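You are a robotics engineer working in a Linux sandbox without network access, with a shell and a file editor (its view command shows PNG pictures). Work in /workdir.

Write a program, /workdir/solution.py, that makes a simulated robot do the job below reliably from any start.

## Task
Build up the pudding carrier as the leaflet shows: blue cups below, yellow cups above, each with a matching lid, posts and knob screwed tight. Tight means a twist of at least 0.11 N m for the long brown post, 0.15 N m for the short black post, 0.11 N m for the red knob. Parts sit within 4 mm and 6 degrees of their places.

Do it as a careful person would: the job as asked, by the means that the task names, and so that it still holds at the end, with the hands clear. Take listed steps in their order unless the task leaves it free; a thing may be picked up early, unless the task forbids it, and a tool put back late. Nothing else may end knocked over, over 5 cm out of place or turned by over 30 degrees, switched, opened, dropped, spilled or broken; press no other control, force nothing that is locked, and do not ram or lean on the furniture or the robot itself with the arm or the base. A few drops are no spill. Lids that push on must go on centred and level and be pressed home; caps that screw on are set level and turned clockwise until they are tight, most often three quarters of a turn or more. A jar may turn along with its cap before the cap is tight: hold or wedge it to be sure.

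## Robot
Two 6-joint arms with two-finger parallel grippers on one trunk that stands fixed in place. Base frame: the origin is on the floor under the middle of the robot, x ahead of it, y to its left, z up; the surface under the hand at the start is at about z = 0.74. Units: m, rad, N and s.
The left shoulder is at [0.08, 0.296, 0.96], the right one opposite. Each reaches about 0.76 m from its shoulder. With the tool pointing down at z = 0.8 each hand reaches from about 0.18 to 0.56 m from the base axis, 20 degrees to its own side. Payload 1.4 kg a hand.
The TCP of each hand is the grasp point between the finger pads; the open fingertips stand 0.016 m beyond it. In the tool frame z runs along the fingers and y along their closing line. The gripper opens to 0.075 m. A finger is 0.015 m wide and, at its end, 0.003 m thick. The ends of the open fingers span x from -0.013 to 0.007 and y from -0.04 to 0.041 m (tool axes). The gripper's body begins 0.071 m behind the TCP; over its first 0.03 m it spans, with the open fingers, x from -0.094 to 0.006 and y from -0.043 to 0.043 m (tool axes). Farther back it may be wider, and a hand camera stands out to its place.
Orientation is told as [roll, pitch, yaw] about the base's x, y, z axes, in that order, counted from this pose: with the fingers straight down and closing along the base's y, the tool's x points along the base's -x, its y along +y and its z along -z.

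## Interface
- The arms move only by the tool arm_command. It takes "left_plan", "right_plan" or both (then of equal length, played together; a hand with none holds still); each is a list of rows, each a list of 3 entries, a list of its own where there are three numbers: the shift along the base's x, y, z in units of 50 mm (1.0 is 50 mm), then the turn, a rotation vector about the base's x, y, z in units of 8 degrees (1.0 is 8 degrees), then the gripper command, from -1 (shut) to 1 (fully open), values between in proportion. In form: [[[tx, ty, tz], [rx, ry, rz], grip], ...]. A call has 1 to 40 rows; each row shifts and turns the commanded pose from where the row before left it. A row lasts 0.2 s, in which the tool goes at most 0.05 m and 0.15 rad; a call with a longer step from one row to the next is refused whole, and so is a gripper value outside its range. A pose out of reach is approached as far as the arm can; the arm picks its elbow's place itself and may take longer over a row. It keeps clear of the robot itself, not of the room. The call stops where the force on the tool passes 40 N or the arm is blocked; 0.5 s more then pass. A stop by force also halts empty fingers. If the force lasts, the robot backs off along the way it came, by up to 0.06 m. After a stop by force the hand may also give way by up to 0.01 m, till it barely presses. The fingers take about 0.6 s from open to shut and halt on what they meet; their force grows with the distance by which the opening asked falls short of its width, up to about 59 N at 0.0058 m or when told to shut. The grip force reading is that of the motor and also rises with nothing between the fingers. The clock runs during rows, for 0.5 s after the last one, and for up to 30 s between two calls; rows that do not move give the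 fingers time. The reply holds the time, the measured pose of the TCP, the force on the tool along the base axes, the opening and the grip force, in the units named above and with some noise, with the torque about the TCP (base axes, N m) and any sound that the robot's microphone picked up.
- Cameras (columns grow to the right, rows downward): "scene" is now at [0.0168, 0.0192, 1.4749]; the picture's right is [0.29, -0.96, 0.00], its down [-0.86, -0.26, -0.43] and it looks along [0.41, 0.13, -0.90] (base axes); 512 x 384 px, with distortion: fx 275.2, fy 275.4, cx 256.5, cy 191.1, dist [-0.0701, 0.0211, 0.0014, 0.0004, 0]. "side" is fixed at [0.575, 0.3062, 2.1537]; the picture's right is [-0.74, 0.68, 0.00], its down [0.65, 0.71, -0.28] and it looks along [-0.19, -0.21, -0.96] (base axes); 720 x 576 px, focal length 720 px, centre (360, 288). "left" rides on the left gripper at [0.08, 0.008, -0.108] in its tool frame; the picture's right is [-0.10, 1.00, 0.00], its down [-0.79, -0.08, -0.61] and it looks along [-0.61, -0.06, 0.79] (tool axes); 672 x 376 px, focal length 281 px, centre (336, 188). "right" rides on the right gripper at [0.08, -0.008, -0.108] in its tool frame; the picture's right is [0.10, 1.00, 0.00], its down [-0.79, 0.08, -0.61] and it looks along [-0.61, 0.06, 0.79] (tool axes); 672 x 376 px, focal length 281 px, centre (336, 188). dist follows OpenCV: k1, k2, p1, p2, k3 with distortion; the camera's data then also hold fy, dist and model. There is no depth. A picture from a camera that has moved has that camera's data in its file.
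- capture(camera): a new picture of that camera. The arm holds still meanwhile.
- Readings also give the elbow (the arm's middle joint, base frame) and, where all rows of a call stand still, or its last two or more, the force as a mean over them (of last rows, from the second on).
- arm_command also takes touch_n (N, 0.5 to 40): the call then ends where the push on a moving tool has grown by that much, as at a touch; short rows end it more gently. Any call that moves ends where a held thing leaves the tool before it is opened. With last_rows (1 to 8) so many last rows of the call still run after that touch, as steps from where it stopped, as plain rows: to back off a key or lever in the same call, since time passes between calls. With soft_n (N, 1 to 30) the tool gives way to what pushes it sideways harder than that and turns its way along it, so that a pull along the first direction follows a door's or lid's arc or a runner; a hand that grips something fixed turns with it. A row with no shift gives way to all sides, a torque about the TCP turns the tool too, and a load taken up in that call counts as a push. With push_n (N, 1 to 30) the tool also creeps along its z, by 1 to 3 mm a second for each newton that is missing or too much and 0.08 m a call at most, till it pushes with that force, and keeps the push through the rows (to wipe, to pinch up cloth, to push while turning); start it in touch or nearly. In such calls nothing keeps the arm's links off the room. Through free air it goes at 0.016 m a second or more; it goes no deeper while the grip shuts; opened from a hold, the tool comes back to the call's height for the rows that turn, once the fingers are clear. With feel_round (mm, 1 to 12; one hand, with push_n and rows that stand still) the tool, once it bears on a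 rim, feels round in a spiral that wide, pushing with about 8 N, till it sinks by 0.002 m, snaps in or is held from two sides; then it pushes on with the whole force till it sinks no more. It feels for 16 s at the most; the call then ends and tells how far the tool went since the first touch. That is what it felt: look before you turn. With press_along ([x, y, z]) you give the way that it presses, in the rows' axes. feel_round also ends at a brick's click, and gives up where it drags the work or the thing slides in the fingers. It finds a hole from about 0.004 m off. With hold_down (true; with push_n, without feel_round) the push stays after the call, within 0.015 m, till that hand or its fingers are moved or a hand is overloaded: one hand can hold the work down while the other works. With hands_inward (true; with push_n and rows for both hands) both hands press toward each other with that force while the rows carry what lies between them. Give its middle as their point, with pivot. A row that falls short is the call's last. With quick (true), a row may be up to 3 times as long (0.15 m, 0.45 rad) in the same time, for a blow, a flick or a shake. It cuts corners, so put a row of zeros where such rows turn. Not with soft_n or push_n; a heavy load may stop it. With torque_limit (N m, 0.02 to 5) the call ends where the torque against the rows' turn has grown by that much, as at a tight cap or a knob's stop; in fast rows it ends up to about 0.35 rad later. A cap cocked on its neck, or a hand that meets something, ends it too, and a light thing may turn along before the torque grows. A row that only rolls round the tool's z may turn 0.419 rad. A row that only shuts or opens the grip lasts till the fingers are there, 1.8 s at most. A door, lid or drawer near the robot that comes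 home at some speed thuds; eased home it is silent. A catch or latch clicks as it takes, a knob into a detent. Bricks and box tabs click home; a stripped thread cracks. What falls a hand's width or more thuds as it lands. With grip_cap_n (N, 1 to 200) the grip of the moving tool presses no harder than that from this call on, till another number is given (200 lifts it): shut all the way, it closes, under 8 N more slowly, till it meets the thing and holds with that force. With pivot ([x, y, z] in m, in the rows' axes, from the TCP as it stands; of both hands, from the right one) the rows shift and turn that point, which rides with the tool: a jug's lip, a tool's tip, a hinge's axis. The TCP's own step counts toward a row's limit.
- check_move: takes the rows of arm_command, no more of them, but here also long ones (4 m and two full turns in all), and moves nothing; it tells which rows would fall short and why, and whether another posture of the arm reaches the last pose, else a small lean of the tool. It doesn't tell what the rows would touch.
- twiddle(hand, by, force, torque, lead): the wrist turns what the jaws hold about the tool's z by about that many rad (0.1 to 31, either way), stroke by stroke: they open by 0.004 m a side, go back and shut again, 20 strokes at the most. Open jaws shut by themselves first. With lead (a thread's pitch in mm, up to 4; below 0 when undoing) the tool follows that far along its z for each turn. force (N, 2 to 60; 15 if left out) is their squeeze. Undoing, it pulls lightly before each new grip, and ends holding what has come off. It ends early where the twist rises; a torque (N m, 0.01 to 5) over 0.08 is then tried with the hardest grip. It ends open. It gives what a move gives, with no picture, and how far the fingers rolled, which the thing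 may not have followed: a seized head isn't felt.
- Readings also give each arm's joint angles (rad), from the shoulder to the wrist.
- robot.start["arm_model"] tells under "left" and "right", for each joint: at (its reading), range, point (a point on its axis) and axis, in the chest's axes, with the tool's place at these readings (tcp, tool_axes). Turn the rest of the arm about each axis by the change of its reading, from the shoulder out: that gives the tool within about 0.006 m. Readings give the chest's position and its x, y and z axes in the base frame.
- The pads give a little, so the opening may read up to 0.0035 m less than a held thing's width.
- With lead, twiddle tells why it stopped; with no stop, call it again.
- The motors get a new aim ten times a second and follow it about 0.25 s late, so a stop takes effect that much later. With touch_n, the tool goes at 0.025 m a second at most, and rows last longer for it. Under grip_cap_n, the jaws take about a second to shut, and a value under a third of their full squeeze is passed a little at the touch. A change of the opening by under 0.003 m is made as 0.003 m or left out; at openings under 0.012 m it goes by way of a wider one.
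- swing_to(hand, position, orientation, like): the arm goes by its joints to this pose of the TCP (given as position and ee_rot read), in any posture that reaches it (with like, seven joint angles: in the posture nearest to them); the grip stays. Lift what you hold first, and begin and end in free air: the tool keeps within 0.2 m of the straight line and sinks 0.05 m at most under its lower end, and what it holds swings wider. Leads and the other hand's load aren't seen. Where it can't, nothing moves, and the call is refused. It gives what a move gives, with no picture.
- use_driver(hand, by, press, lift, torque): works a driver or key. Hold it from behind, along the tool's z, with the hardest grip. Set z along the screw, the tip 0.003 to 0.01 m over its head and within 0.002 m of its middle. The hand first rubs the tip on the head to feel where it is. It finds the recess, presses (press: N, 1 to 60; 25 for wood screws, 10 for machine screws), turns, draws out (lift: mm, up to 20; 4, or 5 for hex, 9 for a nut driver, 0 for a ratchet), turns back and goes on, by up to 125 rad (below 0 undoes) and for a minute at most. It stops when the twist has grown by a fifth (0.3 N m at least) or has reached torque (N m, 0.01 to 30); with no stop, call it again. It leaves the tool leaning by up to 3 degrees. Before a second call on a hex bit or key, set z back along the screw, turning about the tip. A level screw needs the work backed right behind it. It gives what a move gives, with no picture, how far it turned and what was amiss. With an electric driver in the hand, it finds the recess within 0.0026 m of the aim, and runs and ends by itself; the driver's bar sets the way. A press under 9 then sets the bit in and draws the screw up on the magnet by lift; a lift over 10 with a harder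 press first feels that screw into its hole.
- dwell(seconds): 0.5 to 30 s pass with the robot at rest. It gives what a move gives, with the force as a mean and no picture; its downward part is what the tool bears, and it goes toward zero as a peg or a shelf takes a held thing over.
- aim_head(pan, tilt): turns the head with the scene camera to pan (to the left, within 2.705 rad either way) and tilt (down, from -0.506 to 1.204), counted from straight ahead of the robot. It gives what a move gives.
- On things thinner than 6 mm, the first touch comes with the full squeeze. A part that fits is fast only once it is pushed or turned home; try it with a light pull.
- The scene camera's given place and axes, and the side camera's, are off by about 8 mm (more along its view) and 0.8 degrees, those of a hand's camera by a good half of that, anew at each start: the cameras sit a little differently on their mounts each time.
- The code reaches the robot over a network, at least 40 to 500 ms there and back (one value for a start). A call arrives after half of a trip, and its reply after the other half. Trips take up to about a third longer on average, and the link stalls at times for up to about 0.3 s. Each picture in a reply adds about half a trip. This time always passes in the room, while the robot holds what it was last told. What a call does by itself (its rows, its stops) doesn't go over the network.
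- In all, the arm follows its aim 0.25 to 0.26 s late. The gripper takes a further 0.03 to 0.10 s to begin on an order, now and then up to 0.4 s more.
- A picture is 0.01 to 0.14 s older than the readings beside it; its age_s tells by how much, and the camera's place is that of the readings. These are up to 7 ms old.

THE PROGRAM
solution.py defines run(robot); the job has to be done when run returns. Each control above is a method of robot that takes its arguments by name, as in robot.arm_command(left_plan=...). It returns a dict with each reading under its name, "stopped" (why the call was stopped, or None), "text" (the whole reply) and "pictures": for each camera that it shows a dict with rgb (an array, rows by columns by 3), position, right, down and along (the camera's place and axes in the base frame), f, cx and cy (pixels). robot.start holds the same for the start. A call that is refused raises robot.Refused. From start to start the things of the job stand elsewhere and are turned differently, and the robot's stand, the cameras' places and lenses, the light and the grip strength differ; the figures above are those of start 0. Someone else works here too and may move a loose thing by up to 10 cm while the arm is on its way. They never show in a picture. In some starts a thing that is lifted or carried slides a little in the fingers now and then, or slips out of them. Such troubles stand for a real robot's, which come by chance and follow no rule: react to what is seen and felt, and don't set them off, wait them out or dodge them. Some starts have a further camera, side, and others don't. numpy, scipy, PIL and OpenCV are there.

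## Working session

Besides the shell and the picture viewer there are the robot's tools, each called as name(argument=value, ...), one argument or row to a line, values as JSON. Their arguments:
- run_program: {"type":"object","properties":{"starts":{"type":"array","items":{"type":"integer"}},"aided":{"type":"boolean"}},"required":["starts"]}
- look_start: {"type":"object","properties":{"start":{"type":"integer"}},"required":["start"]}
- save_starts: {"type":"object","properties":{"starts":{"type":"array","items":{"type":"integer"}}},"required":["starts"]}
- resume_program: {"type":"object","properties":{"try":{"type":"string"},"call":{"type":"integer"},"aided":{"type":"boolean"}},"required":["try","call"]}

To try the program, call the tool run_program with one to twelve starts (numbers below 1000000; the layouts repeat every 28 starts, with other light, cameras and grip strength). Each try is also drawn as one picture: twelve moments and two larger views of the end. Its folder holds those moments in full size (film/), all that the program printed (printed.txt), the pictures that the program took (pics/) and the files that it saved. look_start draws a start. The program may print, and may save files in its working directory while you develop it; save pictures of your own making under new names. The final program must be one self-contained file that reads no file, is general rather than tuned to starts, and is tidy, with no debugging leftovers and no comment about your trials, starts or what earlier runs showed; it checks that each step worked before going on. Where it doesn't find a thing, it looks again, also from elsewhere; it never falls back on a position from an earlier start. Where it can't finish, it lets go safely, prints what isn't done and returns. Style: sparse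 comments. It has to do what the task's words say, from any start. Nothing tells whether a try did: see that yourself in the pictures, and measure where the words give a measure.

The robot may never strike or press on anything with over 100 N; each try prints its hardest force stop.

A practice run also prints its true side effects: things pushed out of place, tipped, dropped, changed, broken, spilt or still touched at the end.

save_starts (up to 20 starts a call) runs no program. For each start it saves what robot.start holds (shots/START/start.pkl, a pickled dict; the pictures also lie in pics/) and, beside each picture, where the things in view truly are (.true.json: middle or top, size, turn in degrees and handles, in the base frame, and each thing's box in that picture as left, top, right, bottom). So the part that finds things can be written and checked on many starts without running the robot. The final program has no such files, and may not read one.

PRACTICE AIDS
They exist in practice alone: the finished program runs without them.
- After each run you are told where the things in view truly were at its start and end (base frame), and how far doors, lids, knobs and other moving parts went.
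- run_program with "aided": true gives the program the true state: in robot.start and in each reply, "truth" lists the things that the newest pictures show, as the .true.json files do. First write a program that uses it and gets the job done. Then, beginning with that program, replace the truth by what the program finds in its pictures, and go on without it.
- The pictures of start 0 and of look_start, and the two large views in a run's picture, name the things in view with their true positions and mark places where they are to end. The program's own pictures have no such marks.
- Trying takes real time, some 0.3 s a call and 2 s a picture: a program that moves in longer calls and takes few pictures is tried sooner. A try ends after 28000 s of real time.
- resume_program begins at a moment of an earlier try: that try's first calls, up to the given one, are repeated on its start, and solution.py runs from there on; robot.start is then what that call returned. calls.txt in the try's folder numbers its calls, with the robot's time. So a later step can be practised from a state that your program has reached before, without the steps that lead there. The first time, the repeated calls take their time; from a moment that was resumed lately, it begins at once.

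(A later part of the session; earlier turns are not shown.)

```bash
cd /workdir && cat src/kin.py src/geo.py src/parts.py src/body.py
```

```text
import contextlib
import itertools

import numpy as np
import cv2
from scipy.spatial.transform import Rotation

SIDE = {"left": 1.0, "right": -1.0}
UP = np.array([0.0, 0.0, 1.0])
TOOL_DOWN = np.diag([-1.0, 1.0, -1.0])
SHOULDER_Z, SHOULDER_OUT = 0.96, 0.02
UPPER_ARM, FOREARM, ELBOW_BEND, WRIST = 0.264, 0.2522, 0.2402, 0.074
TCP_OFFSET = np.array([0.044, 0.0, 0.1663])
Q_LOW = np.array([-2.5, -1.536, 0.2402, -1.536, -1.536, -2.059])
Q_HIGH = np.array([2.5, 2.059, 3.054, 1.536, 1.536, 2.059])


def other_than(hand):
    return "left" if hand == "right" else "right"


def unit(v):
    v = np.asarray(v, float)
    return v / np.maximum(np.linalg.norm(v, axis=-1, keepdims=True), 1e-12)


def rot(axis, angle):
    angle = np.asarray(angle, float)
    c, s = np.cos(angle), np.sin(angle)
    i, j = (axis + 1) % 3, (axis + 2) % 3
    R = np.zeros(angle.shape + (3, 3))
    R[..., axis, axis] = 1
    R[..., i, i], R[..., j, j], R[..., j, i], R[..., i, j] = c, c, s, -s
    return R


def exp_rot(w):
    return cv2.Rodrigues(np.asarray(w, float))[0]


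def log_rot(R):
    return Rotation.from_matrix(R).as_rotvec()


def pose(R=None, p=(0, 0, 0)):
    R = np.eye(3) if R is None else np.asarray(R)
    T = np.zeros(np.broadcast_shapes(R.shape[:-2], np.shape(p)[:-1]) + (4, 4))
    T[..., :3, :3], T[..., :3, 3], T[..., 3, 3] = R, p, 1
    return T


def inv(T):
    R = np.swapaxes(T[..., :3, :3], -1, -2)
    return pose(R, -np.einsum("...ij,...j->...i", R, T[..., :3, 3]))


def apply(T, X):
    return np.asarray(X) @ np.swapaxes(T[..., :3, :3], -1, -2) + (T[..., None, :3, 3] if T.ndim > 2 else T[:3, 3])


def shifted(T, d):
    T = T.copy()
    T[..., :3, 3] += d
    return T


def nudged(T, d):
    """T moved by the shift d[:3] and the turn d[3:], both in its own axes."""
    return T @ pose(exp_rot(d[3:]), d[:3])


def between(A, B):
    D = inv(A) @ B
    return np.r_[D[:3, 3], log_rot(D[:3, :3])]


def adjoint(T):
    R = T[:3, :3]
    return np.block([[R, np.cross(T[:3, 3], R.T).T], [np.zeros((3, 3)), R]])


def rigid(columns, p):
    U, _, V = np.linalg.svd(np.transpose(columns))
    return pose(U @ V, p)


def chain(hand, q):
    """Joint points, joint axes and tool pose for joint angles q (..., 6)."""
    q = np.asarray(q, float)
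    Z = rot(2, q[..., 0])
    out, across = Z[..., 0], Z[..., 1]

    def link(angle):
        return np.sin(angle)[..., None] * out + np.cos(angle)[..., None] * UP

    pitch = q[..., 1] + q[..., 2] + q[..., 3]
    root = np.array([0.06, 0.3 * SIDE[hand], SHOULDER_Z]) + 0 * out
    shoulder = root + SHOULDER_OUT * out
    elbow = shoulder + UPPER_ARM * link(q[..., 1])
    wrist = elbow + FOREARM * link(q[..., 1] + q[..., 2] - ELBOW_BEND)
    cross = wrist + WRIST * link(pitch)
    A = Z @ rot(1, pitch - np.pi)
    B = A @ rot(0, q[..., 4])
    R = B @ rot(2, q[..., 5]) @ TOOL_DOWN
    points = np.stack([root, shoulder, elbow, wrist, cross, cross], -2)
    axes = np.stack([Z[..., 2], across, across, across, A[..., 0], B[..., 2]], -2)
    return points, axes, pose(R, cross + R @ TCP_OFFSET)


def fk(hand, q):
    return chain(hand, q)[2]


def jacobian(hand, q):
    points, axes, T = chain(hand, q)
    return np.swapaxes(np.concatenate([np.cross(axes, T[..., None, :3, 3] - points), axes], -1), -1, -2)


def ik(hand, T, error=0):
    """Joint readings for tool poses T and the least room (rad) to a joint limit; below 0 is out of reach."""
    R = T[..., :3, :3]
    cross = T[..., :3, 3] - R @ TCP_OFFSET - np.array([0.06, 0.3 * SIDE[hand], SHOULDER_Z])
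    q1 = np.arctan2(cross[..., 1], cross[..., 0])
    M = rot(2, -q1) @ R @ TOOL_DOWN
    q5 = -np.arcsin(np.clip(M[..., 1, 2], -1, 1))
    pitch = np.arctan2(M[..., 0, 2], M[..., 2, 2]) + np.pi
    q6 = np.arctan2(M[..., 1, 0], M[..., 1, 1])
    r = np.hypot(cross[..., 0], cross[..., 1]) - SHOULDER_OUT - WRIST * np.sin(pitch)
    z = cross[..., 2] - WRIST * np.cos(pitch)
    c = (r * r + z * z - UPPER_ARM ** 2 - FOREARM ** 2) / (2 * UPPER_ARM * FOREARM)
    bend = np.arccos(np.clip(c, -1, 1))
    q2 = np.arctan2(r, z) - np.arctan2(FOREARM * np.sin(bend), UPPER_ARM + FOREARM * np.cos(bend))
    q = np.stack([q1, q2, bend + ELBOW_BEND, pitch - q2 - bend - ELBOW_BEND, q5, q6], -1) - error
    return q, room_of(q) - np.maximum(c - 1, 0)


def bend_of(q):
    return q[..., 2] - ELBOW_BEND


def drawn_in(q, bend):
    """The readings q with the wrist drawn toward the shoulder till the elbow has at least that bend."""
    return q + np.maximum(bend - bend_of(q), 0)[..., None] * (0, -0.49, 1, -0.51, 0, 0)


def room_of(q):
    return np.minimum(q - Q_LOW, Q_HIGH - q).min(-1)


def within_limits(q, room):
    return np.clip(q, Q_LOW + room, Q_HIGH - room)


def read_pose(reply, hand):
    R = Rotation.from_euler("xyz", reply[hand + "_ee_rot"]).as_matrix() @ TOOL_DOWN
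    return pose(R, reply[hand + "_position"])


def offset(A, B):
    """The shift and turn from pose A to pose B, in the room's axes."""
    return np.r_[(B - A)[:3, 3], log_rot(B[:3, :3] @ A[:3, :3].T)]


def read_joints(reply, hand):
    """The joint readings, which are coarse, refined by the tool's pose."""
    side, rounding = SIDE[hand], np.repeat([0.00005, 0.0003], 3)
    q = (np.delete(reply[hand + "_joint angles"], 2) - (0, 0, 0, 0, np.pi / 2, 0)) * (-side, 1, 1, 1, side, side)
    J = jacobian(hand, q) / rounding[:, None]
    return q + np.linalg.solve(J.T @ J + np.eye(6) / 0.0006 ** 2, J.T @ (offset(fk(hand, q), read_pose(reply, hand)) / rounding))


def line(A, B, count):
    turn = log_rot(B[:3, :3] @ A[:3, :3].T)
    return np.array([pose(exp_rot(turn * t) @ A[:3, :3], A[:3, 3] + (B - A)[:3, 3] * t) for t in np.linspace(0, 1, count)])


def swung(T, point, angles):
    """T turned about the upright through a point."""
    return pose(None, point) @ pose(rot(2, angles)) @ shifted(T, -np.asarray(point))


def backed(T, distance):
    return T @ pose(None, (0, 0, -distance))


def tool_pose(p, yaw=0.0, tilt=0.0):
    """Fingers level; tilt above 0 points them toward the heading yaw, with the camera underneath."""
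    return pose(rot(2, yaw) @ rot(1, -np.asarray(tilt, float)) @ TOOL_DOWN, p)
from kin import *
from scipy.spatial import ConvexHull
from scipy.spatial.distance import cdist

NOTHING, BLUE, YELLOW, WHITE, PUDDING, BROWN, BLACK, RED, STEEL, DARK = range(10)


def box(*spans):
    return np.array(list(itertools.product(*spans)), float)


class Shape:
    """Turned solids, each a centre and a profile of (r, z, paint) in mm that runs from below outward and up."""

    CELL, RIM = 0.0005, 0.06

    def __init__(self, *solids):
        rows, self.corners, self.solids = [], [], solids
        for (x, y), profile in solids:
            first = len(rows)
            for a, b in zip(profile, profile[1:]):
                rows.append([x, y, a[0], a[1], b[0], b[1], a[2]])
            self.corners += [(max(i - 1, first), i, 0) for i in range(first, len(rows)) if rows[i][2] > 0]
            if rows[-1][4] > 0:
                self.corners.append((len(rows) - 1, len(rows) - 1, 1))
        rows = np.array(rows, float)
        self.centre, self.a, self.b = rows[:, :2] / 1000, rows[:, 2:4] / 1000, rows[:, 4:6] / 1000
        self.paint = rows[:, 6].astype(int)
        self.normal = unit((self.b - self.a)[:, ::-1] * [1, -1])
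        self.height = self.a[:, 1].max()
        self.radius = self.a[:, 0].max()
        self.ledge = self.a[self.a[:, 0] == self.radius, 1].max()
        self.middle = np.array([0, 0, self.height / 2])
        self.reach = np.hypot(self.radius, self.height / 2)
        self.hull = box((-self.radius, self.radius), (-self.radius, self.radius), (0, self.height))
        self.fields = None

    def lowest(self, tilt):
        """Height of the lowest point over the origin when the axis leans by tilt."""
        return (self.a[:, 1] * np.cos(tilt) - self.a[:, 0] * abs(np.sin(tilt))).min()

    def distance(self, X):
        """Signed distance of points given in the shape's own frame."""
        if self.fields is None:
            self.fields = []
            for centre, profile in self.solids:
                outline = (np.array(profile)[:, :2] / 1000 + [0, self.RIM]) / self.CELL
                solid = np.zeros((outline.max(0) + self.RIM / self.CELL).astype(int)[::-1], np.uint8)
                cv2.fillPoly(solid, [np.round(outline).astype(np.int32)], 1)
                outer, inner = (cv2.distanceTransform(m, cv2.DIST_L2, cv2.DIST_MASK_PRECISE) for m in (1 - solid, solid))
                self.fields.append((np.array(centre) / 1000, (outer - inner) * self.CELL))
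        least = np.inf
        for (x, y), field in self.fields:
            r, z = np.hypot(X[..., 0] - x, X[..., 1] - y) / self.CELL, (X[..., 2] + self.RIM) / self.CELL
            i, j = np.clip(z + 0.5, 0, field.shape[0] - 1).astype(int), np.minimum(r + 0.5, field.shape[1] - 1).astype(int)
            least = np.minimum(least, field[i, j] + np.maximum(np.hypot(z - i, r - j) - 1, 0) * self.CELL * 0.7)
        return least

    def skin(self, step):
        """Points all over the surface."""
        out = []
        for centre, a, b in zip(self.centre, self.a, self.b):
            for r, z in np.linspace(a, b, int(np.linalg.norm(b - a) / step) + 1, endpoint=False):
                t = np.linspace(0, 2 * np.pi, int(2 * np.pi * r / step) + 1, endpoint=False)
                out.append(np.c_[centre[0] + r * np.cos(t), centre[1] + r * np.sin(t), z + 0 * t])
        out = np.concatenate(out)
        return out[np.unique(np.round(out / (0.6 * step)), axis=0, return_index=True)[1]]

    def cast(self, eye, rays):
        """Depth and paint of the first hit of each ray, in the shape's own frame."""
        ox, oy = (eye[:2] - self.centre).T
        dx, dy, dz = rays[:, :1], rays[:, 1:2], rays[:, 2:]
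        nr, nz = self.normal.T
        k0 = nr * self.a[:, 0] + nz * (self.a[:, 1] - eye[2])
        k1 = -nz * dz
        A = nr ** 2 * (dx * dx + dy * dy) - k1 * k1
        B = nr ** 2 * (ox * dx + oy * dy) - k0 * k1
        C = nr ** 2 * (ox * ox + oy * oy) - k0 * k0
        with np.errstate(all="ignore"):
            t = np.where(nr == 0, -k0 / k1, (-B - np.sign(nr) * np.sqrt(B * B - A * C)) / A)
            r, z = np.sqrt((ox + t * dx) ** 2 + (oy + t * dy) ** 2) - self.a[:, 0], eye[2] + t * dz - self.a[:, 1]
            run = self.b - self.a
            along = (r * run[:, 0] + z * run[:, 1]) / (run ** 2).sum(1)
            t = np.where((t > 0) & (along >= 0) & (along <= 1) & (np.abs(r * nr + z * nz) < 1e-5), t, np.inf)
        first = t.argmin(1)
        depth = t[np.arange(len(t)), first]
        return depth, np.where(np.isfinite(depth), self.paint[first], NOTHING)

    def contours(self, eye, step):
        """Rows of point, tangent and place in the profile, on the outline and the borders between paints."""
        e = eye[:2] - self.centre
        rho, toward = np.linalg.norm(e, axis=1) + 1e-9, np.arctan2(e[:, 1], e[:, 0])
        nr, nz = self.normal.T
        lean = nz * (eye[2] - self.a[:, 1]) - nr * self.a[:, 0]
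        out = []
        for i, j, end in self.corners:
            r, z = (self.b if end else self.a)[j]
            n = int(min(max(2 * np.pi * r / step, 12), 150))
            t = np.arange(n) * 2 * np.pi / n
            near, far = (nr[k] * rho[k] * np.cos(t) + lean[k] > 0 for k in (i, j))
            t = t[near | far if i == j or self.paint[i] != self.paint[j] else near != far] + toward[j]
            c, s, zero = np.cos(t), np.sin(t), 0 * t
            out.append([self.centre[j, 0] + r * c, self.centre[j, 1] + r * s, z + zero, -s, c, zero, j + 0.999 * end + zero])
        for j in np.flatnonzero(np.abs(lean) < np.abs(nr) * rho):
            run = self.b[j] - self.a[j]
            n = int(np.hypot(*run) / step + 0.7)
            along = (np.arange(n) + 0.5) / max(n, 1)
            (r, z), (dr, dz) = (self.a[j] + along[:, None] * run).T, unit(run)
            for side in (-1, 1):
                t = toward[j] + side * np.arccos(-lean[j] / (nr[j] * rho[j])) + 0 * r
                c, s = np.cos(t), np.sin(t)
                out.append([self.centre[j, 0] + r * c, self.centre[j, 1] + r * s, z, dr * c, dr * s, dz + 0 * r, j + along])
        return np.concatenate(out, 1).T


class Block:
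    """The convex hull of some points."""

    def __init__(self, points):
        self.points = np.array(points, float)
        self.planes = np.unique(ConvexHull(self.points).equations.round(5), axis=0).astype(np.float32)

    def cast(self, eye, rays):
        slope = rays.astype(np.float32) @ self.planes[:, :3].T
        with np.errstate(all="ignore"):
            t = -(self.planes[:, :3] @ eye + self.planes[:, 3]).astype(np.float32) / slope
        enter, leave = np.where(slope < 0, t, 0).max(-1), np.where(slope >= 0, t, np.inf).min(-1)
        return np.where((enter < leave) & (enter > 0), enter, np.inf)


def rod(a, b, radius):
    """Corners of an eight-sided rod from a to b."""
    across = np.linalg.svd([np.subtract(b, a)])[2][1:]
    t = np.arange(8) * np.pi / 4
    ring = 1.05 * radius * np.c_[np.cos(t), np.sin(t)] @ across
    return np.r_[ring + a, ring + b]


def box_distance(X, low, high):
    d = np.maximum(low - X, X - high)
    return np.linalg.norm(np.maximum(d, 0), axis=-1) + np.minimum(d.max(-1), 0)


class Lens:
    def __init__(self, picture):
        self.f = np.array([picture["f"], picture.get("fy", picture["f"])])
        self.c = np.array([picture["cx"], picture["cy"]]) - 0.5
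        self.dist = np.array(picture.get("dist", np.zeros(5)), float)
        self.size = np.array(picture["rgb"].shape[1::-1])
        self.grid = self.rays(np.stack(np.meshgrid(*map(np.arange, self.size)), -1)).astype(np.float32)

    def warp(self, p):
        k1, k2, p1, p2, k3 = self.dist
        x, y = p[..., 0], p[..., 1]
        r2 = np.minimum(x * x + y * y, 3)
        s = 1 + r2 * (k1 + r2 * (k2 + r2 * k3))
        return np.stack([x * s + 2 * p1 * x * y + p2 * (r2 + 2 * x * x), y * s + p1 * (r2 + 2 * y * y) + 2 * p2 * x * y], -1)

    def pixels(self, X):
        p = X[..., :2] / np.maximum(X[..., 2:], 1e-3)
        return (self.warp(p) if self.dist.any() else p) * self.f + self.c

    def rays(self, uv):
        p = seen = (np.asarray(uv, float) - self.c) / self.f
        for _ in range(6 if self.dist.any() else 0):
            p = p + seen - self.warp(p)
        return np.concatenate([p, np.ones_like(p[..., :1])], -1)

    def inside(self, uv, margin=3):
        return ((uv >= margin) & (uv <= self.size - 1 - margin)).all(-1)

    def window(self, X, margin=1):
        """The rows and columns of the picture that hold the camera points X."""
        uv = self.pixels(X)
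        low, high = (np.clip(c, 0, self.size).astype(int) for c in (uv.min(0) - margin, uv.max(0) + margin + 1))
        return slice(low[1], high[1]), slice(low[0], high[0])


def given_camera(picture):
    return rigid([picture["right"], picture["down"], picture["along"]], picture["position"])


def cast_all(items, rays):
    """Depth, paint and owner along camera rays; items are (shape, pose in the camera's frame)."""
    depth, paint, owner = np.full(len(rays), np.inf), np.zeros(len(rays), int), np.full(len(rays), -1)
    directions = unit(rays)
    for k, (shape, T) in enumerate(items):
        middle = T[:3, :3] @ shape.middle + T[:3, 3]
        ahead = directions @ middle
        near = np.flatnonzero((middle @ middle - ahead ** 2 < shape.reach ** 2) & (ahead > -shape.reach))
        if len(near):
            d, p = shape.cast(-T[:3, :3].T @ T[:3, 3], rays[near] @ T[:3, :3])
            nearer = d < depth[near]
            near = near[nearer]
            depth[near], paint[near], owner[near] = d[nearer], p[nearer], k
    return depth, paint, owner


def sample(image, uv, how=cv2.INTER_LINEAR):
    uv = np.asarray(uv, np.float32)
    flat = uv.reshape(-1, uv.shape[-2], 2) if uv.ndim > 2 else uv[None]
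    out = cv2.remap(image, flat[..., 0], flat[..., 1], how, borderMode=cv2.BORDER_REPLICATE)
    return out.reshape(uv.shape[:-1] + image.shape[2:])
from geo import *

TABLE, BOARD = 0.74, 0.754
RING_CENTRES = [53.9 * np.array([np.cos(a), np.sin(a)]) for a in np.radians([180, 60, -60])]


def turned(*runs):
    """A solid about the shape's axis, from runs of a paint followed by profile points."""
    return (0, 0), [(r, z, run[0]) for run in runs for r, z in run[1:]]


def rings(paint, z, height):
    return [(c, [(30.35, z, paint), (30.35, z + height, paint), (27.8, z + height, paint), (26, z, paint)]) for c in RING_CENTRES]


def cup(paint):
    return Shape(turned([paint, (0, 0), (22, 0), (24.7, 6), (27, 14), (27.4, 41), (26.7, 42), (24.7, 42), (24, 41)],
                        [PUDDING, (23.8, 33), (0, 33)]))


def lid(paint):
    return Shape(turned([paint, (0, 0), (18, 0), (22, 6), (27.4, 6), (27.4, 8.2), (5.7, 13), (5.7, 15.3), (7.9, 16.3), (7.9, 24.5), (6.4, 26), (0, 26)]))


BASE = Shape(turned([NOTHING, (0, 0), (80, 0)], [BLUE, (80, 10.4), (88.5, 10.4), (88.5, 13)], [WHITE, (86.8, 13)],
                    [STEEL, (3, 13), (3, 23), (1.5, 25), (0, 25)]), *rings(BLUE, 13, 6.5))
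TIER = Shape(turned([YELLOW, (0, 0), (88, 0), (88, 3)], [WHITE, (87.6, 3), (13, 3), (13, 20)], [NOTHING, (3.5, 20), (3.5, 5), (0, 5)]),
             *rings(YELLOW, 3, 6))
LONG_POST = Shape(turned([BROWN, (0, 0), (14, 0), (14, 5), (9, 11.7), (9, 46), (12.4, 50), (12.4, 72)], [STEEL, (3, 72), (3, 102), (1.5, 104), (0, 104)]))
SHORT_POST = Shape(turned([BLACK, (0, 0), (14, 0), (14, 5), (9, 12), (9, 38), (11, 42), (11, 64)], [STEEL, (3, 64), (3, 74), (1.5, 76), (0, 76)]))
KNOB = Shape(turned([RED, (0, 0), (12, 0), (12, 8), (17.6, 11.5), (17.7, 23), (16.3, 25.6), (0, 25.6)]))


class Kind:
    """leans: how its axis may lean (degrees) on a flat top; perches: how else it may be found, as across an edge;
    flops: leans from which it rights itself; bands: (low, high, width) in mm where it may be held, the best first;
    force: how hard; folds: its symmetry, 0 if round."""

    def __init__(self, name, shape, paint, count, weight, leans, perches, bands, force, folds=0, flops=()):
        self.name, self.shape, self.paint, self.count, self.weight = name, shape, paint, count, weight
        self.leans, self.rests, self.releases = (np.radians([*leans, *more]) for more in ((), perches, flops))
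        self.bands, self.force, self.folds = np.array(bands) / 1000, force, folds


KINDS = {kind.name: kind for kind in [
    Kind("base", BASE, WHITE, 1, 0, [0], [], [], 0, folds=3),
    Kind("tier", TIER, WHITE, 1, 2.6, [0], [], [(13, 17, 26)], 35, folds=3),
    Kind("long post", LONG_POST, BROWN, 1, 0.2, [0, 91], [78, 104], [(55, 67, 25), (19, 39, 18)], 25),
    Kind("short post", SHORT_POST, BLACK, 1, 0.2, [0, 93], [80, 108], [(47, 59, 22), (19, 31, 18)], 25),
    Kind("knob", KNOB, RED, 1, 0.1, [0, 63, 90], [180], [(14.5, 19.5, 35.5), (3, 5, 24)], 20),
    Kind("blue cup", cup(BLUE), BLUE, 3, 1.3, [0, 88], [27, 180], [(20, 38, 55)], 30),
    Kind("yellow cup", cup(YELLOW), YELLOW, 3, 1.3, [0, 88], [27, 180], [(20, 38, 55)], 30),
    Kind("blue lid", lid(BLUE), BLUE, 3, 0.1, [0], [36, 145], [(19, 23, 16), (6.5, 7.5, 55)], 15, flops=[35, 60]),
    Kind("yellow lid", lid(YELLOW), YELLOW, 3, 0.1, [0], [36, 145], [(19, 23, 16), (6.5, 7.5, 55)], 15, flops=[35, 60])]}
from parts import *

# A finger in the tool frame (mm): z, the pad's back edge in x, the finger's thickness.
FINGER = np.array([(16, -4, 2.4), (10, -9.9, 3.4), (2, -17.7, 4.6), (-6, -23.6, 5.8), (-10, -26.5, 6.4), (-18, -32.4, 9.3),
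                   (-26, -38.3, 12.6), (-34, -44.2, 15.8), (-44, -60, 21), (-56, -98, 29)])
FINGER_FRONT, TOE = 7.0, 0.02
LINK_RADII = 0.05, 0.04, 0.042


def camera_mount(hand):
    s = SIDE[hand]
    return rigid([(-0.0975 * s, 0.9952, 0), (-0.7871, -0.0772 * s, -0.612), (-0.609, -0.0596 * s, 0.7909)],
                 (0.0798, 0.0077 * s, -0.1082 if s > 0 else -0.1071))


def finger_corners(rows, side):
    return np.array([(x, side * (TOE * (16 - z) + y), z) for z, back, thick in rows
                     for x, y in ((back, 0), (back, 0.7 * thick), (FINGER_FRONT, 0), (FINGER_FRONT, thick))]) / 1000


FINGER_BLOCKS = [(side, Block(finger_corners(FINGER[rows], side)))
                 for side in (-1, 1) for rows in ([0, 2, 4], [4, 7], [7, 8], [8, 9])]
HAND_BLOCKS = [Block(points / 1000) for points in (
    box((-100, 9), (-50, 50), (-88, -68)), box((-8, 9), (-50, 50), (-68, -53)), rod((-44, 0, -88), (-44, 0, -215), 31),
    box((-15, 75), (-10, 10), (-128, -116)), box((71, 101), (-22, 22), (-137, -106)))]


def hand_blocks(T, width):
    fingers = [(block, T @ pose(None, (0, side * width / 2, 0))) for side, block in FINGER_BLOCKS]
    return fingers + [(block, T) for block in HAND_BLOCKS]


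def finger_outline(width):
    """Points, tangents and inward directions along those edges of the fingers that their own camera sees."""
    z, back, thick = FINGER[:8].T
    lines = [(np.c_[back, 0 * z, z][:7], (1, 0, 0)), (np.c_[FINGER_FRONT + 0 * z, thick, z], (0, -1, 0)),
             (np.array([(5.5, 0.3, 16.1), (-2.5, 0, 16.1)]), (0, 0, -1))]
    out = []
    for side, (line, inward) in itertools.product((-1, 1), lines):
        line = (line / 1000 + np.outer(width / 2 + TOE * (0.016 - line[:, 2] / 1000), (0, 1, 0))) * (1, side, 1)
        for a, b in zip(line, line[1:]):
            out += [[a + (b - a) * t, unit(b - a), np.multiply(inward, (1, side, 1))] for t in (0.2, 0.4, 0.6, 0.8)]
    return np.swapaxes(out, 0, 1)


def hand_balls():
    """Rows of centre, radius and the finger that the ball moves with (0 for none), which fill the hand."""
    balls = []
    for z in (14.5, 9, 3, -4, -12, -21, -31, -42, -56):
        back, thick = (np.interp(-z, -FINGER[:, 0], FINGER[:, k]) for k in (1, 2))
        r = thick / 2 + 0.3
        for x in np.linspace(back + r, FINGER_FRONT - r, int((FINGER_FRONT - back) / max(7, 1.8 * r)) + 2):
            balls += [(x, side * (TOE * (16 - z) + thick / 2), z, r, side) for side in (-1, 1)]
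    balls += [(x, y, -69, 22, 0) for x in (-81, -57, -33, -10) for y in (-33, 0, 33)]
    balls += [(-44, 0, z, 34, 0) for z in (-105, -140, -175, -205)] + [(-84, 0, -97, 20, 0)]
    balls += [(x, 0, -122, 12, 0) for x in (5, 25, 45, 62)] + [(86, y, -121, 21, 0) for y in (-8, 8)]
    return np.array(balls) / (1000, 1000, 1000, 1000, 1)


HAND_BALLS = hand_balls()
LINK_STEPS = np.linspace(0, 1, 6)[:, None]


def link_ends(hand, q):
    points, axes, _ = chain(hand, q)
    return [points[..., k, :] for k in (1, 2, 3)] + [points[..., 4, :] + 0.03 * unit(points[..., 4, :] - points[..., 3, :])]


def link_balls(hand, q):
    ends = [p[..., None, :] for p in link_ends(hand, q)]
    centres = np.concatenate([a + (b - a) * LINK_STEPS for a, b in zip(ends, ends[1:])], -2)
    return centres, np.repeat(LINK_RADII, len(LINK_STEPS))


def gravity_torques(hand, q):
    points, axes, T = chain(hand, q)
    centres = np.r_[(points[1:4] + points[2:5]) / 2, [points[4] + 0.06 * T[:3, 2]]]
    weights = np.outer([1.4, 1.0, 0.5, 0.9], -9.81 * UP)
    carried = np.array([1, 2, 3, 5]) >= np.arange(6)[:, None]
    return (np.einsum("jkc,jc->jk", np.cross(centres - points[:, None], weights), axes) * carried).sum(1)
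```

```bash
cd /workdir && cat src/see.py src/move.py
```

```text
from body import *


def soft(x):
    return 1 / (1 + np.exp(-np.clip(x, -30, 30)))


def paint_planes(rgb):
    """How well each pixel matches each paint, from 0 to 1."""
    log = np.log(cv2.GaussianBlur(rgb, (0, 0), 0.5) + 8)
    a, b, light = log[..., 0] - log[..., 1], log[..., 1] - log[..., 2], log.max(2)
    blue = soft(-(a + b + 0.1) / 0.07)
    grey, lit = soft((0.4 - a - b) / 0.07) * (1 - blue), soft((light - 4.15) / 0.1)
    yellowish, reddish = soft((0.3 + 0.25 * b - a) / 0.04), soft((0.42 * a - b) / 0.04)
    return {BLUE: blue, YELLOW: soft((b - 0.72) / 0.07) * yellowish, RED: soft((a - 0.55) / 0.06) * reddish,
            BROWN: soft((a - 0.55) / 0.04) * (1 - reddish) * (1 - yellowish),
            WHITE: soft((0.45 - a - b) / 0.05) * (1 - blue) * soft((light - 4.5) / 0.1),
            PUDDING: soft((0.75 - a - b) / 0.07) * (1 - blue) * lit,
            BLACK: grey * (1 - lit), STEEL: grey * lit, DARK: (5.6 - light) * 0.8}


class Edges:
    """Points X on a model's edges, with their pixels, normals, weights and the paints on either side."""

    def __init__(self, X, uv, normal, depth, weight, paints, tag=None):
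        self.X, self.uv, self.normal, self.depth, self.weight, self.paints, self.tag = X, uv, normal, depth, weight, paints, tag


class Fit:
    """A pose in the camera's frame with the information H and the pull g that the edges give about it."""

    def __init__(self, T, H, g, edges, miss):
        self.T, self.H, self.g, self.edges, self.miss = T, H, g, edges, miss
        hits = np.minimum(2 * edges.match, 1) * np.exp(-0.5 * (miss / 0.9) ** 2)
        self.count = edges.weight.sum()
        self.share = hits @ edges.weight / self.count


class View:
    def __init__(self, picture, lens):
        self.lens, self.rgb = lens, picture["rgb"].astype(np.float32)
        self.planes = paint_planes(self.rgb)
        self.cover = np.full(self.rgb.shape[:2], 9, np.float32)

    def add_cover(self, blocks, grow):
        """Notes the depth of the robot's own parts, given as (block, pose in the camera's frame), grown by some pixels."""
        depth = np.full(self.cover[::2, ::2].shape, 9, np.float32)
        for block, T in blocks:
            X = apply(T, block.points)
            if X[:, 2].max() > 0.02:
                window = tuple(slice(s.start // 2, (s.stop + 1) // 2) for s in self.lens.window(X))
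                rays = self.lens.grid[::2, ::2][window]
                if rays.size:
                    depth[window] = np.minimum(depth[window], block.cast(inv(T)[:3, 3], rays @ T[:3, :3].astype(np.float32)))
        depth = depth.repeat(2, 0).repeat(2, 1)[:self.cover.shape[0], :self.cover.shape[1]]
        self.cover = np.minimum(self.cover, cv2.erode(depth, cv2.getStructuringElement(cv2.MORPH_ELLIPSE, (2 * grow + 1,) * 2)))

    def free(self, uv, depth):
        return (sample(self.cover, uv, cv2.INTER_NEAREST) > depth) & self.lens.inside(uv, 1)

    def project(self, T, X, tangents):
        C = apply(T, X)
        uv = self.lens.pixels(C)
        run = self.lens.pixels(C + 1e-4 * tangents @ T[:3, :3].T) - uv
        weight = np.minimum(1, np.linalg.norm(run, axis=1) * C[:, 2] / (1e-4 * self.lens.f[0]))
        return uv, unit(run)[:, ::-1] * [1, -1], C[:, 2], weight

    def edges(self, shape, T, others=()):
        step = 3 * max(apply(T, shape.middle)[2], 0.08) / self.lens.f[0]
        rows = shape.contours(inv(T)[:3, 3], step)
        seen = self.project(T, rows[:, :3], rows[:, 3:6])
        keep = (seen[2] > 0.03) & self.lens.inside(seen[0]) & self.free(seen[0], seen[2])
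        rows, (uv, normal, depth, weight) = rows[keep], (a[keep] for a in seen)
        rays = self.lens.rays(np.r_[uv - 0.6 * normal, uv + 0.6 * normal])
        hit, paints, owner = (a.reshape(2, -1) for a in cast_all([(shape, T), *others], rays))
        plain = paints[0] == paints[1]
        keep = (hit.min(0) > depth - 0.004) & ((owner == 0) & (hit < depth + 0.008)).any(0)
        keep &= ~plain | (paints[0] != NOTHING) & (hit.max(0) > hit.min(0) + 0.005)
        weight = weight * np.where(plain | np.isin(paints, (NOTHING, STEEL, WHITE)).all(0), 0.4, 1)
        return Edges(rows[keep, :3], uv[keep], normal[keep], depth[keep], weight[keep], paints[:, keep], rows[keep, 6])

    def finger_edges(self, width, T):
        X, tangents, inward = finger_outline(width)
        uv, normal, depth, weight = self.project(T, X, tangents)
        normal *= -np.sign(((self.lens.pixels(apply(T, X + 1e-4 * inward)) - uv) * normal).sum(1))[:, None]
        return Edges(X, uv, normal, 0 * depth, weight, np.outer([DARK, NOTHING], np.ones(len(X), int)))

    def search(self, edges, span):
        """Finds for each point the edge in the picture that has the right paints, within span pixels."""
        steps = np.arange(-span - 3, span + 3.1, 0.5)
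        points = edges.uv[:, None] + steps[:, None] * edges.normal[:, None]
        level, plain = np.zeros(points.shape[:2], np.float32), edges.paints[0] == edges.paints[1]
        for paint in set(np.unique(edges.paints)) - {NOTHING} | {DARK}:
            sign = (edges.paints[0] == paint).astype(np.float32) - (edges.paints[1] == paint) + 2.5 * (plain & (paint == DARK))
            if sign.any():
                level[sign != 0] += sign[sign != 0, None] * sample(self.planes[paint], points[sign != 0])
        fall = cv2.filter2D(level, -1, np.array([[1, 1, 1, 0, -1, -1, -1]], np.float32) / 3) * self.free(points, edges.depth[:, None])
        fall[plain] = np.abs(fall[plain])
        best = ((fall + 0.05) * np.exp(-0.5 * (steps / (span + 0.5)) ** 2) * (np.abs(steps) <= span)).argmax(1)
        offset, fine = steps[best], np.arange(-2.5, 2.6, 0.5)
        for _ in range(2):
            strip = sample(self.rgb, edges.uv[:, None] + (offset[:, None] + fine)[..., None] * edges.normal[:, None])
            contrast = strip[:, 8] - strip[:, 2]
            slope = np.maximum(np.einsum("nsc,nc->ns", strip[:, 2:] - strip[:, :-2], unit(contrast)), 0)
            slope = slope ** 2 * np.exp(-0.5 * (fine[1:-1] / 1.3) ** 2)
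            offset = offset + slope @ fine[1:-1] / (slope.sum(1) + 1e-6)
        edges.found = edges.uv + offset[:, None] * edges.normal
        edges.match = np.clip((fall[np.arange(len(best)), best] - 0.1) / 0.3, 0, 1)
        edges.trust = np.maximum(edges.match, 0.3 * (span <= 2)) * np.clip(np.linalg.norm(contrast, axis=1) / 20, 0, 1)

    def misses(self, edges, T):
        C = apply(T, edges.X)
        g = edges.normal * self.lens.f / C[:, 2:]
        g = np.c_[g, -(g * C[:, :2]).sum(1) / C[:, 2]] @ T[:3, :3]
        return ((edges.found - self.lens.pixels(C)) * edges.normal).sum(1), np.c_[g, np.cross(edges.X, g)]

    def fit(self, outline, prior, spread, spans, T=None):
        """The likeliest pose of a model whose edges outline(T) gives, from a prior pose with covariance spread."""
        T = prior if T is None else T
        for span in spans:
            edges = outline(T)
            if edges.weight.sum() < 6:
                return None
            self.search(edges, span)
            for last in (False, False, True):
                miss, J = self.misses(edges, T)
                w = edges.trust * edges.weight / ((1 + (miss / (0.3 * span + 0.2)) ** 2) * (0.5 + span / 6)) ** 2
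                H, g = J.T @ (w[:, None] * J), J.T @ (w * miss)
                if not last:
                    T = nudged(prior, spread @ np.linalg.solve(np.eye(6) + H @ spread, g + H @ between(prior, T)))
        return Fit(T, H, g, edges, miss)

    def render(self, shape, T, others=(), margin=0, stride=1):
        """The window round a thing, the paints that show of it there, and where nothing else is expected."""
        window = tuple(slice(s.start, s.stop, stride) for s in self.lens.window(apply(T, shape.hull), margin))
        rays = self.lens.grid[window]
        depth, paint, owner = (a.reshape(rays.shape[:2]) for a in cast_all([(shape, T), *others], rays.reshape(-1, 3)))
        own = (owner == 0) & (depth < self.cover[window])
        return window, paint * own, (owner < 0) & (self.cover[window] > 8)

    def likeness(self, kind, T, others):
        """The share of a thing's pixels that have its paints, less the same paint spilling round it."""
        pixels = self.lens.f[0] * kind.shape.radius / max(apply(T, kind.shape.middle)[2], 0.05)
        window, paint, empty = self.render(kind.shape, T, others, 8, int(pixels / 14) + 1)
        if (paint > 0).sum() < 12:
            return 0.0
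        paints = [p for p in np.unique(paint) if p not in (NOTHING, STEEL)] or [kind.paint]
        weights = np.array([min((paint == p).sum(), 30) + 1 for p in paints])
        shares = [self.planes[p][window][paint == p].sum() / max((paint == p).sum(), 1) for p in paints]
        match = np.exp(np.log(np.add(shares, 0.01)) @ weights / weights.sum())
        near, far = (cv2.dilate((paint > 0).astype(np.uint8), np.ones((k, k))) > 0 for k in (3, 9))
        band = far & ~near & empty
        spill, paper = (self.planes[p][window][band].sum() / (band.sum() + 10) for p in (kind.paint, WHITE))
        return match - 0.7 * spill - 3 * max(paper - 0.55, 0)

    def slide(self, shape, T, span, planes=None):
        """Shifts a thing in the picture by up to span pixels to where its paints fit best; gives pose and score."""
        middle = apply(T, shape.middle)
        stride = int(self.lens.f[0] * shape.reach / max(middle[2], 0.05) / 18) + 1
        uv = self.lens.pixels(apply(T, shape.hull))
        low, high = np.maximum(uv.min(0) - 2 * stride, -span), np.minimum(uv.max(0) + 2 * stride, self.lens.size + span)
        if (high < low + 3 * stride).any():
            return T, 0.0
        n = int(np.ceil(span / stride))
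        grid = np.stack(np.meshgrid(*(np.arange(a - n * stride, b + n * stride, stride) for a, b in zip(low, high))), -1)
        inner = grid[n:-n, n:-n]
        paint = cast_all([(shape, T)], self.lens.rays(inner.reshape(-1, 2)))[1].reshape(inner.shape[:2])
        free, score, total = self.free(grid, middle[2]), np.zeros((2 * n + 1,) * 2), 1e-9
        for p in set(np.unique(paint)) - {NOTHING, STEEL}:
            weight = 0.3 if p in (WHITE, PUDDING) else 1
            seen = (sample((planes or self.planes)[p], grid) - 0.4) * free
            score += weight * cv2.matchTemplate(seen, cv2.GaussianBlur((paint == p).astype(np.float32), (0, 0), 0.8), cv2.TM_CCORR)
            total += weight * (paint == p).sum()
        y, x = np.unravel_index(score.argmax(), score.shape)
        target = self.lens.rays(self.lens.pixels(middle) + stride * np.array([x - n, y - n]))
        return pose(exp_rot(np.cross(unit(middle), unit(target)))) @ T, score.max() * (stride * middle[2] / self.lens.f[0]) ** 2
from world import *

MAX_OPENING = 0.075
DEADBAND = np.array([3.6, 13.4, 6.9, 5.7, 5.4, 5.3]) / 1000
SCATTER = np.array([2, 4, 5, 4, 3, 3]) / 1000
STIFFNESS = np.array([80, 80, 80, 10, 10, 10])
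JOINT_SETS = [np.flatnonzero(chosen) for chosen in itertools.product((0, 1), repeat=6) if any(chosen)]
BRISK, GENTLE, SLOW = (0.04, 0.135), (0.014, 0.06), (0.005, 0.03)


class Setback(Exception):
    """A step went wrong; the job looks again and goes on from what it sees."""


class Drive:
    """Moves one arm. aim is where its motors pull to; friction holds each joint within DEADBAND of that.
    load is the upward force that the tool is to give, to bear a weight or, below 0, to press."""

    def __init__(self, robot, world, hand):
        self.robot, self.world, self.hand, self.arm = robot, world, hand, world.arms[hand]
        self.aim, self.doubt, self.grip = read_joints(robot.start, hand), spread_of(0.003, 0.008), 1.0
        self.load = 0.0
        self.note(robot.start)

    def note(self, reply):
        self.reply, q = reply, read_joints(reply, self.hand)
        self.world.move_arm(self.hand, q, self.aim - q, reply[self.hand + "_grip_width"])

    def strain(self, q):
        return jacobian(self.hand, q)[..., 2, :] * self.load / STIFFNESS

    def send(self, aims, rests=0, touching=False, expect=(), **options):
        """Plays a list of aims as rows; gives why it stopped, if it did, and one of the words in expect tells of it."""
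        aims = [self.aim, *(within_limits(aim, 0.012) for aim in aims)]
        aims = np.array(aims + aims[-1:] * rests)
        T, rows = fk(self.hand, aims), []
        for step in np.round([offset(A, B) for A, B in zip(T, T[1:])], 7):
            parts = int(max(np.linalg.norm(step[:3]) / 0.049, np.linalg.norm(step[3:]) / 0.147)) + 1
            rows += [[(step[:3] / 0.05 / parts).tolist(), (step[3:] / DEGREE / 8 / parts).tolist(), self.grip]] * parts
        for start in range(0, len(rows), 40):
            reply = self.robot.arm_command(**{self.hand + "_plan": rows[start:start + 40]}, **options)
            stopped = reply["stopped"] or next((key for key in reply if "out of reach" in key), None)
            if stopped:
                break
        q, free = read_joints(reply, self.hand), True
        if stopped:
            self.aim, self.doubt = q, spread_of(0.003, 0.012)
        else:
            travel = np.abs(offset(T[0], T[-1]))
            self.aim = aims[-1]
            self.doubt = self.doubt + spread_of(0.0003 + 0.004 * travel[:3].max(), 0.0007 + 0.002 * travel[3:].max())
            if not touching and bend_of(q) > 0.2:
                free = self.correct_aim(q, np.sign(self.aim - aims[max(len(aims) - rests - 4, 0)]))
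        self.note(reply)
        other = self.world.arms[other_than(self.hand)]
        self.world.move_arm(other.hand, read_joints(reply, other.hand), other.lag, other.width)
        if stopped and not any(word in stopped for word in expect):
            raise Setback(f"the {self.hand} arm stopped: {stopped}")
        if not free:
            raise Setback(f"the {self.hand} arm has run into something")
        return stopped

    def correct_aim(self, q, way):
        """The commanded pose is never told, but a joint that has moved trails it by its friction; tells whether the arm is free."""
        moved = (q - self.arm.q) * way > 0.004
        miss, A = q + moved * way * DEADBAND + self.strain(q) - self.aim, np.linalg.inv(jacobian(self.hand, (q + self.aim) / 2))
        S = A @ self.doubt @ A.T + np.diag(np.where(moved, SCATTER, 2 * DEADBAND) ** 2)
        if miss @ np.linalg.solve(S, miss) > 60:
            self.robot.note("aim", miss=miss, moved=moved, step=0 * miss, nis=miss @ np.linalg.solve(S, miss))  #dev
            self.doubt = self.doubt + spread_of(0.004, 0.012)
            return False
        gain = self.doubt @ A.T @ np.linalg.inv(S)
        step, T = gain @ miss, fk(self.hand, self.aim)
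        aim, room = ik(self.hand, pose(exp_rot(step[3:]) @ T[:3, :3], T[:3, 3] + step[:3]))
        if room > 0:
            self.aim, self.doubt = aim, self.doubt - gain @ A @ self.doubt
        self.robot.note("aim", miss=miss, moved=moved, step=step, nis=miss @ np.linalg.solve(S, miss))  #dev
        return True

    def aims(self, path, speed, lead):
        """Aims that take the joints along a path with an easy start and end, ahead of it by their friction."""
        T = fk(self.hand, path)
        steps = np.maximum(np.linalg.norm(np.diff(T[:, :3, 3], axis=0), axis=1) / speed[0],
                           np.linalg.norm(log_rot(T[1:, :3, :3] @ T[:-1, :3, :3].swapaxes(1, 2)), axis=1) / speed[1])
        done = np.r_[0, np.cumsum(steps + 1e-9)]
        count = int(done[-1] + 1.5) + (done[-1] > 3)
        pace = np.minimum(1, np.minimum(np.arange(1, count + 1) / 2, np.arange(count, 0, -1) / 2.5))
        at = np.r_[0, np.cumsum(pace)] / pace.sum() * done[-1]
        qs, out = np.stack([np.interp(at, done, path[:, j]) for j in range(6)], 1), []
        for a, b, strain in zip(qs, qs[1:], self.strain(qs[1:])):
            lead = np.clip(lead + (b - a) / 0.002 * DEADBAND, -DEADBAND, DEADBAND)
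            out.append(b + lead + strain)
        return out

    def follow(self, *paths, speed=BRISK, **options):
        aims = [self.aim]
        for path in paths:
            aims += self.aims(path, speed, np.clip(aims[-1] - path[0] - self.strain(path[0]), -DEADBAND, DEADBAND))
        return self.send(aims[1:], **options)

    def straight(self, T):
        """Readings along the tool's straight line to T, or None where the arm can't follow it."""
        q, room = self.arm.joints(line(self.arm.tool, T, 12))
        return q if room[1:].min() >= min(room[0], 0.005) else None

    def go(self, T, speed=GENTLE, **options):
        path = self.straight(T)
        if path is None:
            raise Setback(f"the {self.hand} arm can't reach that far")
        return self.follow(path, speed=speed, **options)

    def home_in(self, T, point=(0, 0, 0), within=(0.0015, 0.0015, 0.0015), tries=4):
        """Nudges the arm till a point of the tool is where it would be with the tool at T; gives what is left."""
        last, scale = np.zeros(6), np.r_[within, 0.025, 0.025, 0.025]
        for attempt in range(tries + 1):
            here = apply(self.arm.tool, point)
            left = np.r_[apply(T, point) - here, offset(self.arm.tool, T)[3:]]
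            if attempt == tries or np.linalg.norm((left / scale).reshape(2, 3), axis=1).max() < 1:
                return left[:3]
            if np.linalg.norm(left[:3]) > 0.008 or np.linalg.norm(left[3:]) > 0.05:
                self.go(T)
                continue
            J, before = (np.c_[np.cross(self.arm.axes, here - self.arm.points), self.arm.axes] / scale).T, self.arm.q
            step = self.surest_step(J, left / scale)
            way = np.sign(step)
            aim = np.where(way == 0, self.aim, before + step + way * DEADBAND * 0.9 + self.strain(before))
            stuck = (way == last) & (way != 0)
            self.send([np.where(stuck, way * np.maximum(way * aim, way * self.aim + np.maximum(np.abs(step), 0.002) * 0.8), aim)], expect=["reach"])
            self.robot.note("nudge", step=step, got=self.arm.q - before, lead=self.aim - self.arm.q, stuck=stuck, left=left[:3], q=before, within=within, after=apply(T, point) - apply(self.arm.tool, point))  #dev
            last = way * (way * (self.arm.q - before) < 0.4 * np.abs(step))

    @staticmethod
    def surest_step(J, error):
        """Joints stick and slip, so each one that is moved adds scatter: the step uses as few as pay."""
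        best, least = None, np.inf
        for joints in JOINT_SETS:
            A, step = J[:, joints], np.zeros(6)
            step[joints] = np.linalg.solve(A.T @ A + np.eye(len(joints)) / 0.04 ** 2, A.T @ error)
            cost = ((J @ step - error) ** 2).sum() + 0.5 * ((A * SCATTER[joints]) ** 2).sum() + (step ** 2).sum() / 0.04 ** 2
            if cost < least:
                best, least = step, cost
        return best

    def press(self, force):
        """Leans straight down on what the hand holds; 0 ends that."""
        self.load = -force
        self.send([self.arm.q + self.strain(self.arm.q)], 1, touching=True, expect=[""])

    @property
    def opening(self):
        return (self.grip + 1) / 2 * MAX_OPENING

    def set_grip(self, grip, rests, **options):
        self.grip, self.doubt = grip, self.doubt + spread_of([0, 0, 0.001], 0)
        self.send([], rests, touching=True, **options)

    def open(self, width):
        if self.load:
            self.press(0)
        self.set_grip(float(np.clip(2 * width / MAX_OPENING - 1, -1, 1)), 1, expect=[""])

    def close(self, force):
        self.set_grip(-1.0, 2, grip_cap_n=force)
        return self.arm.width
```

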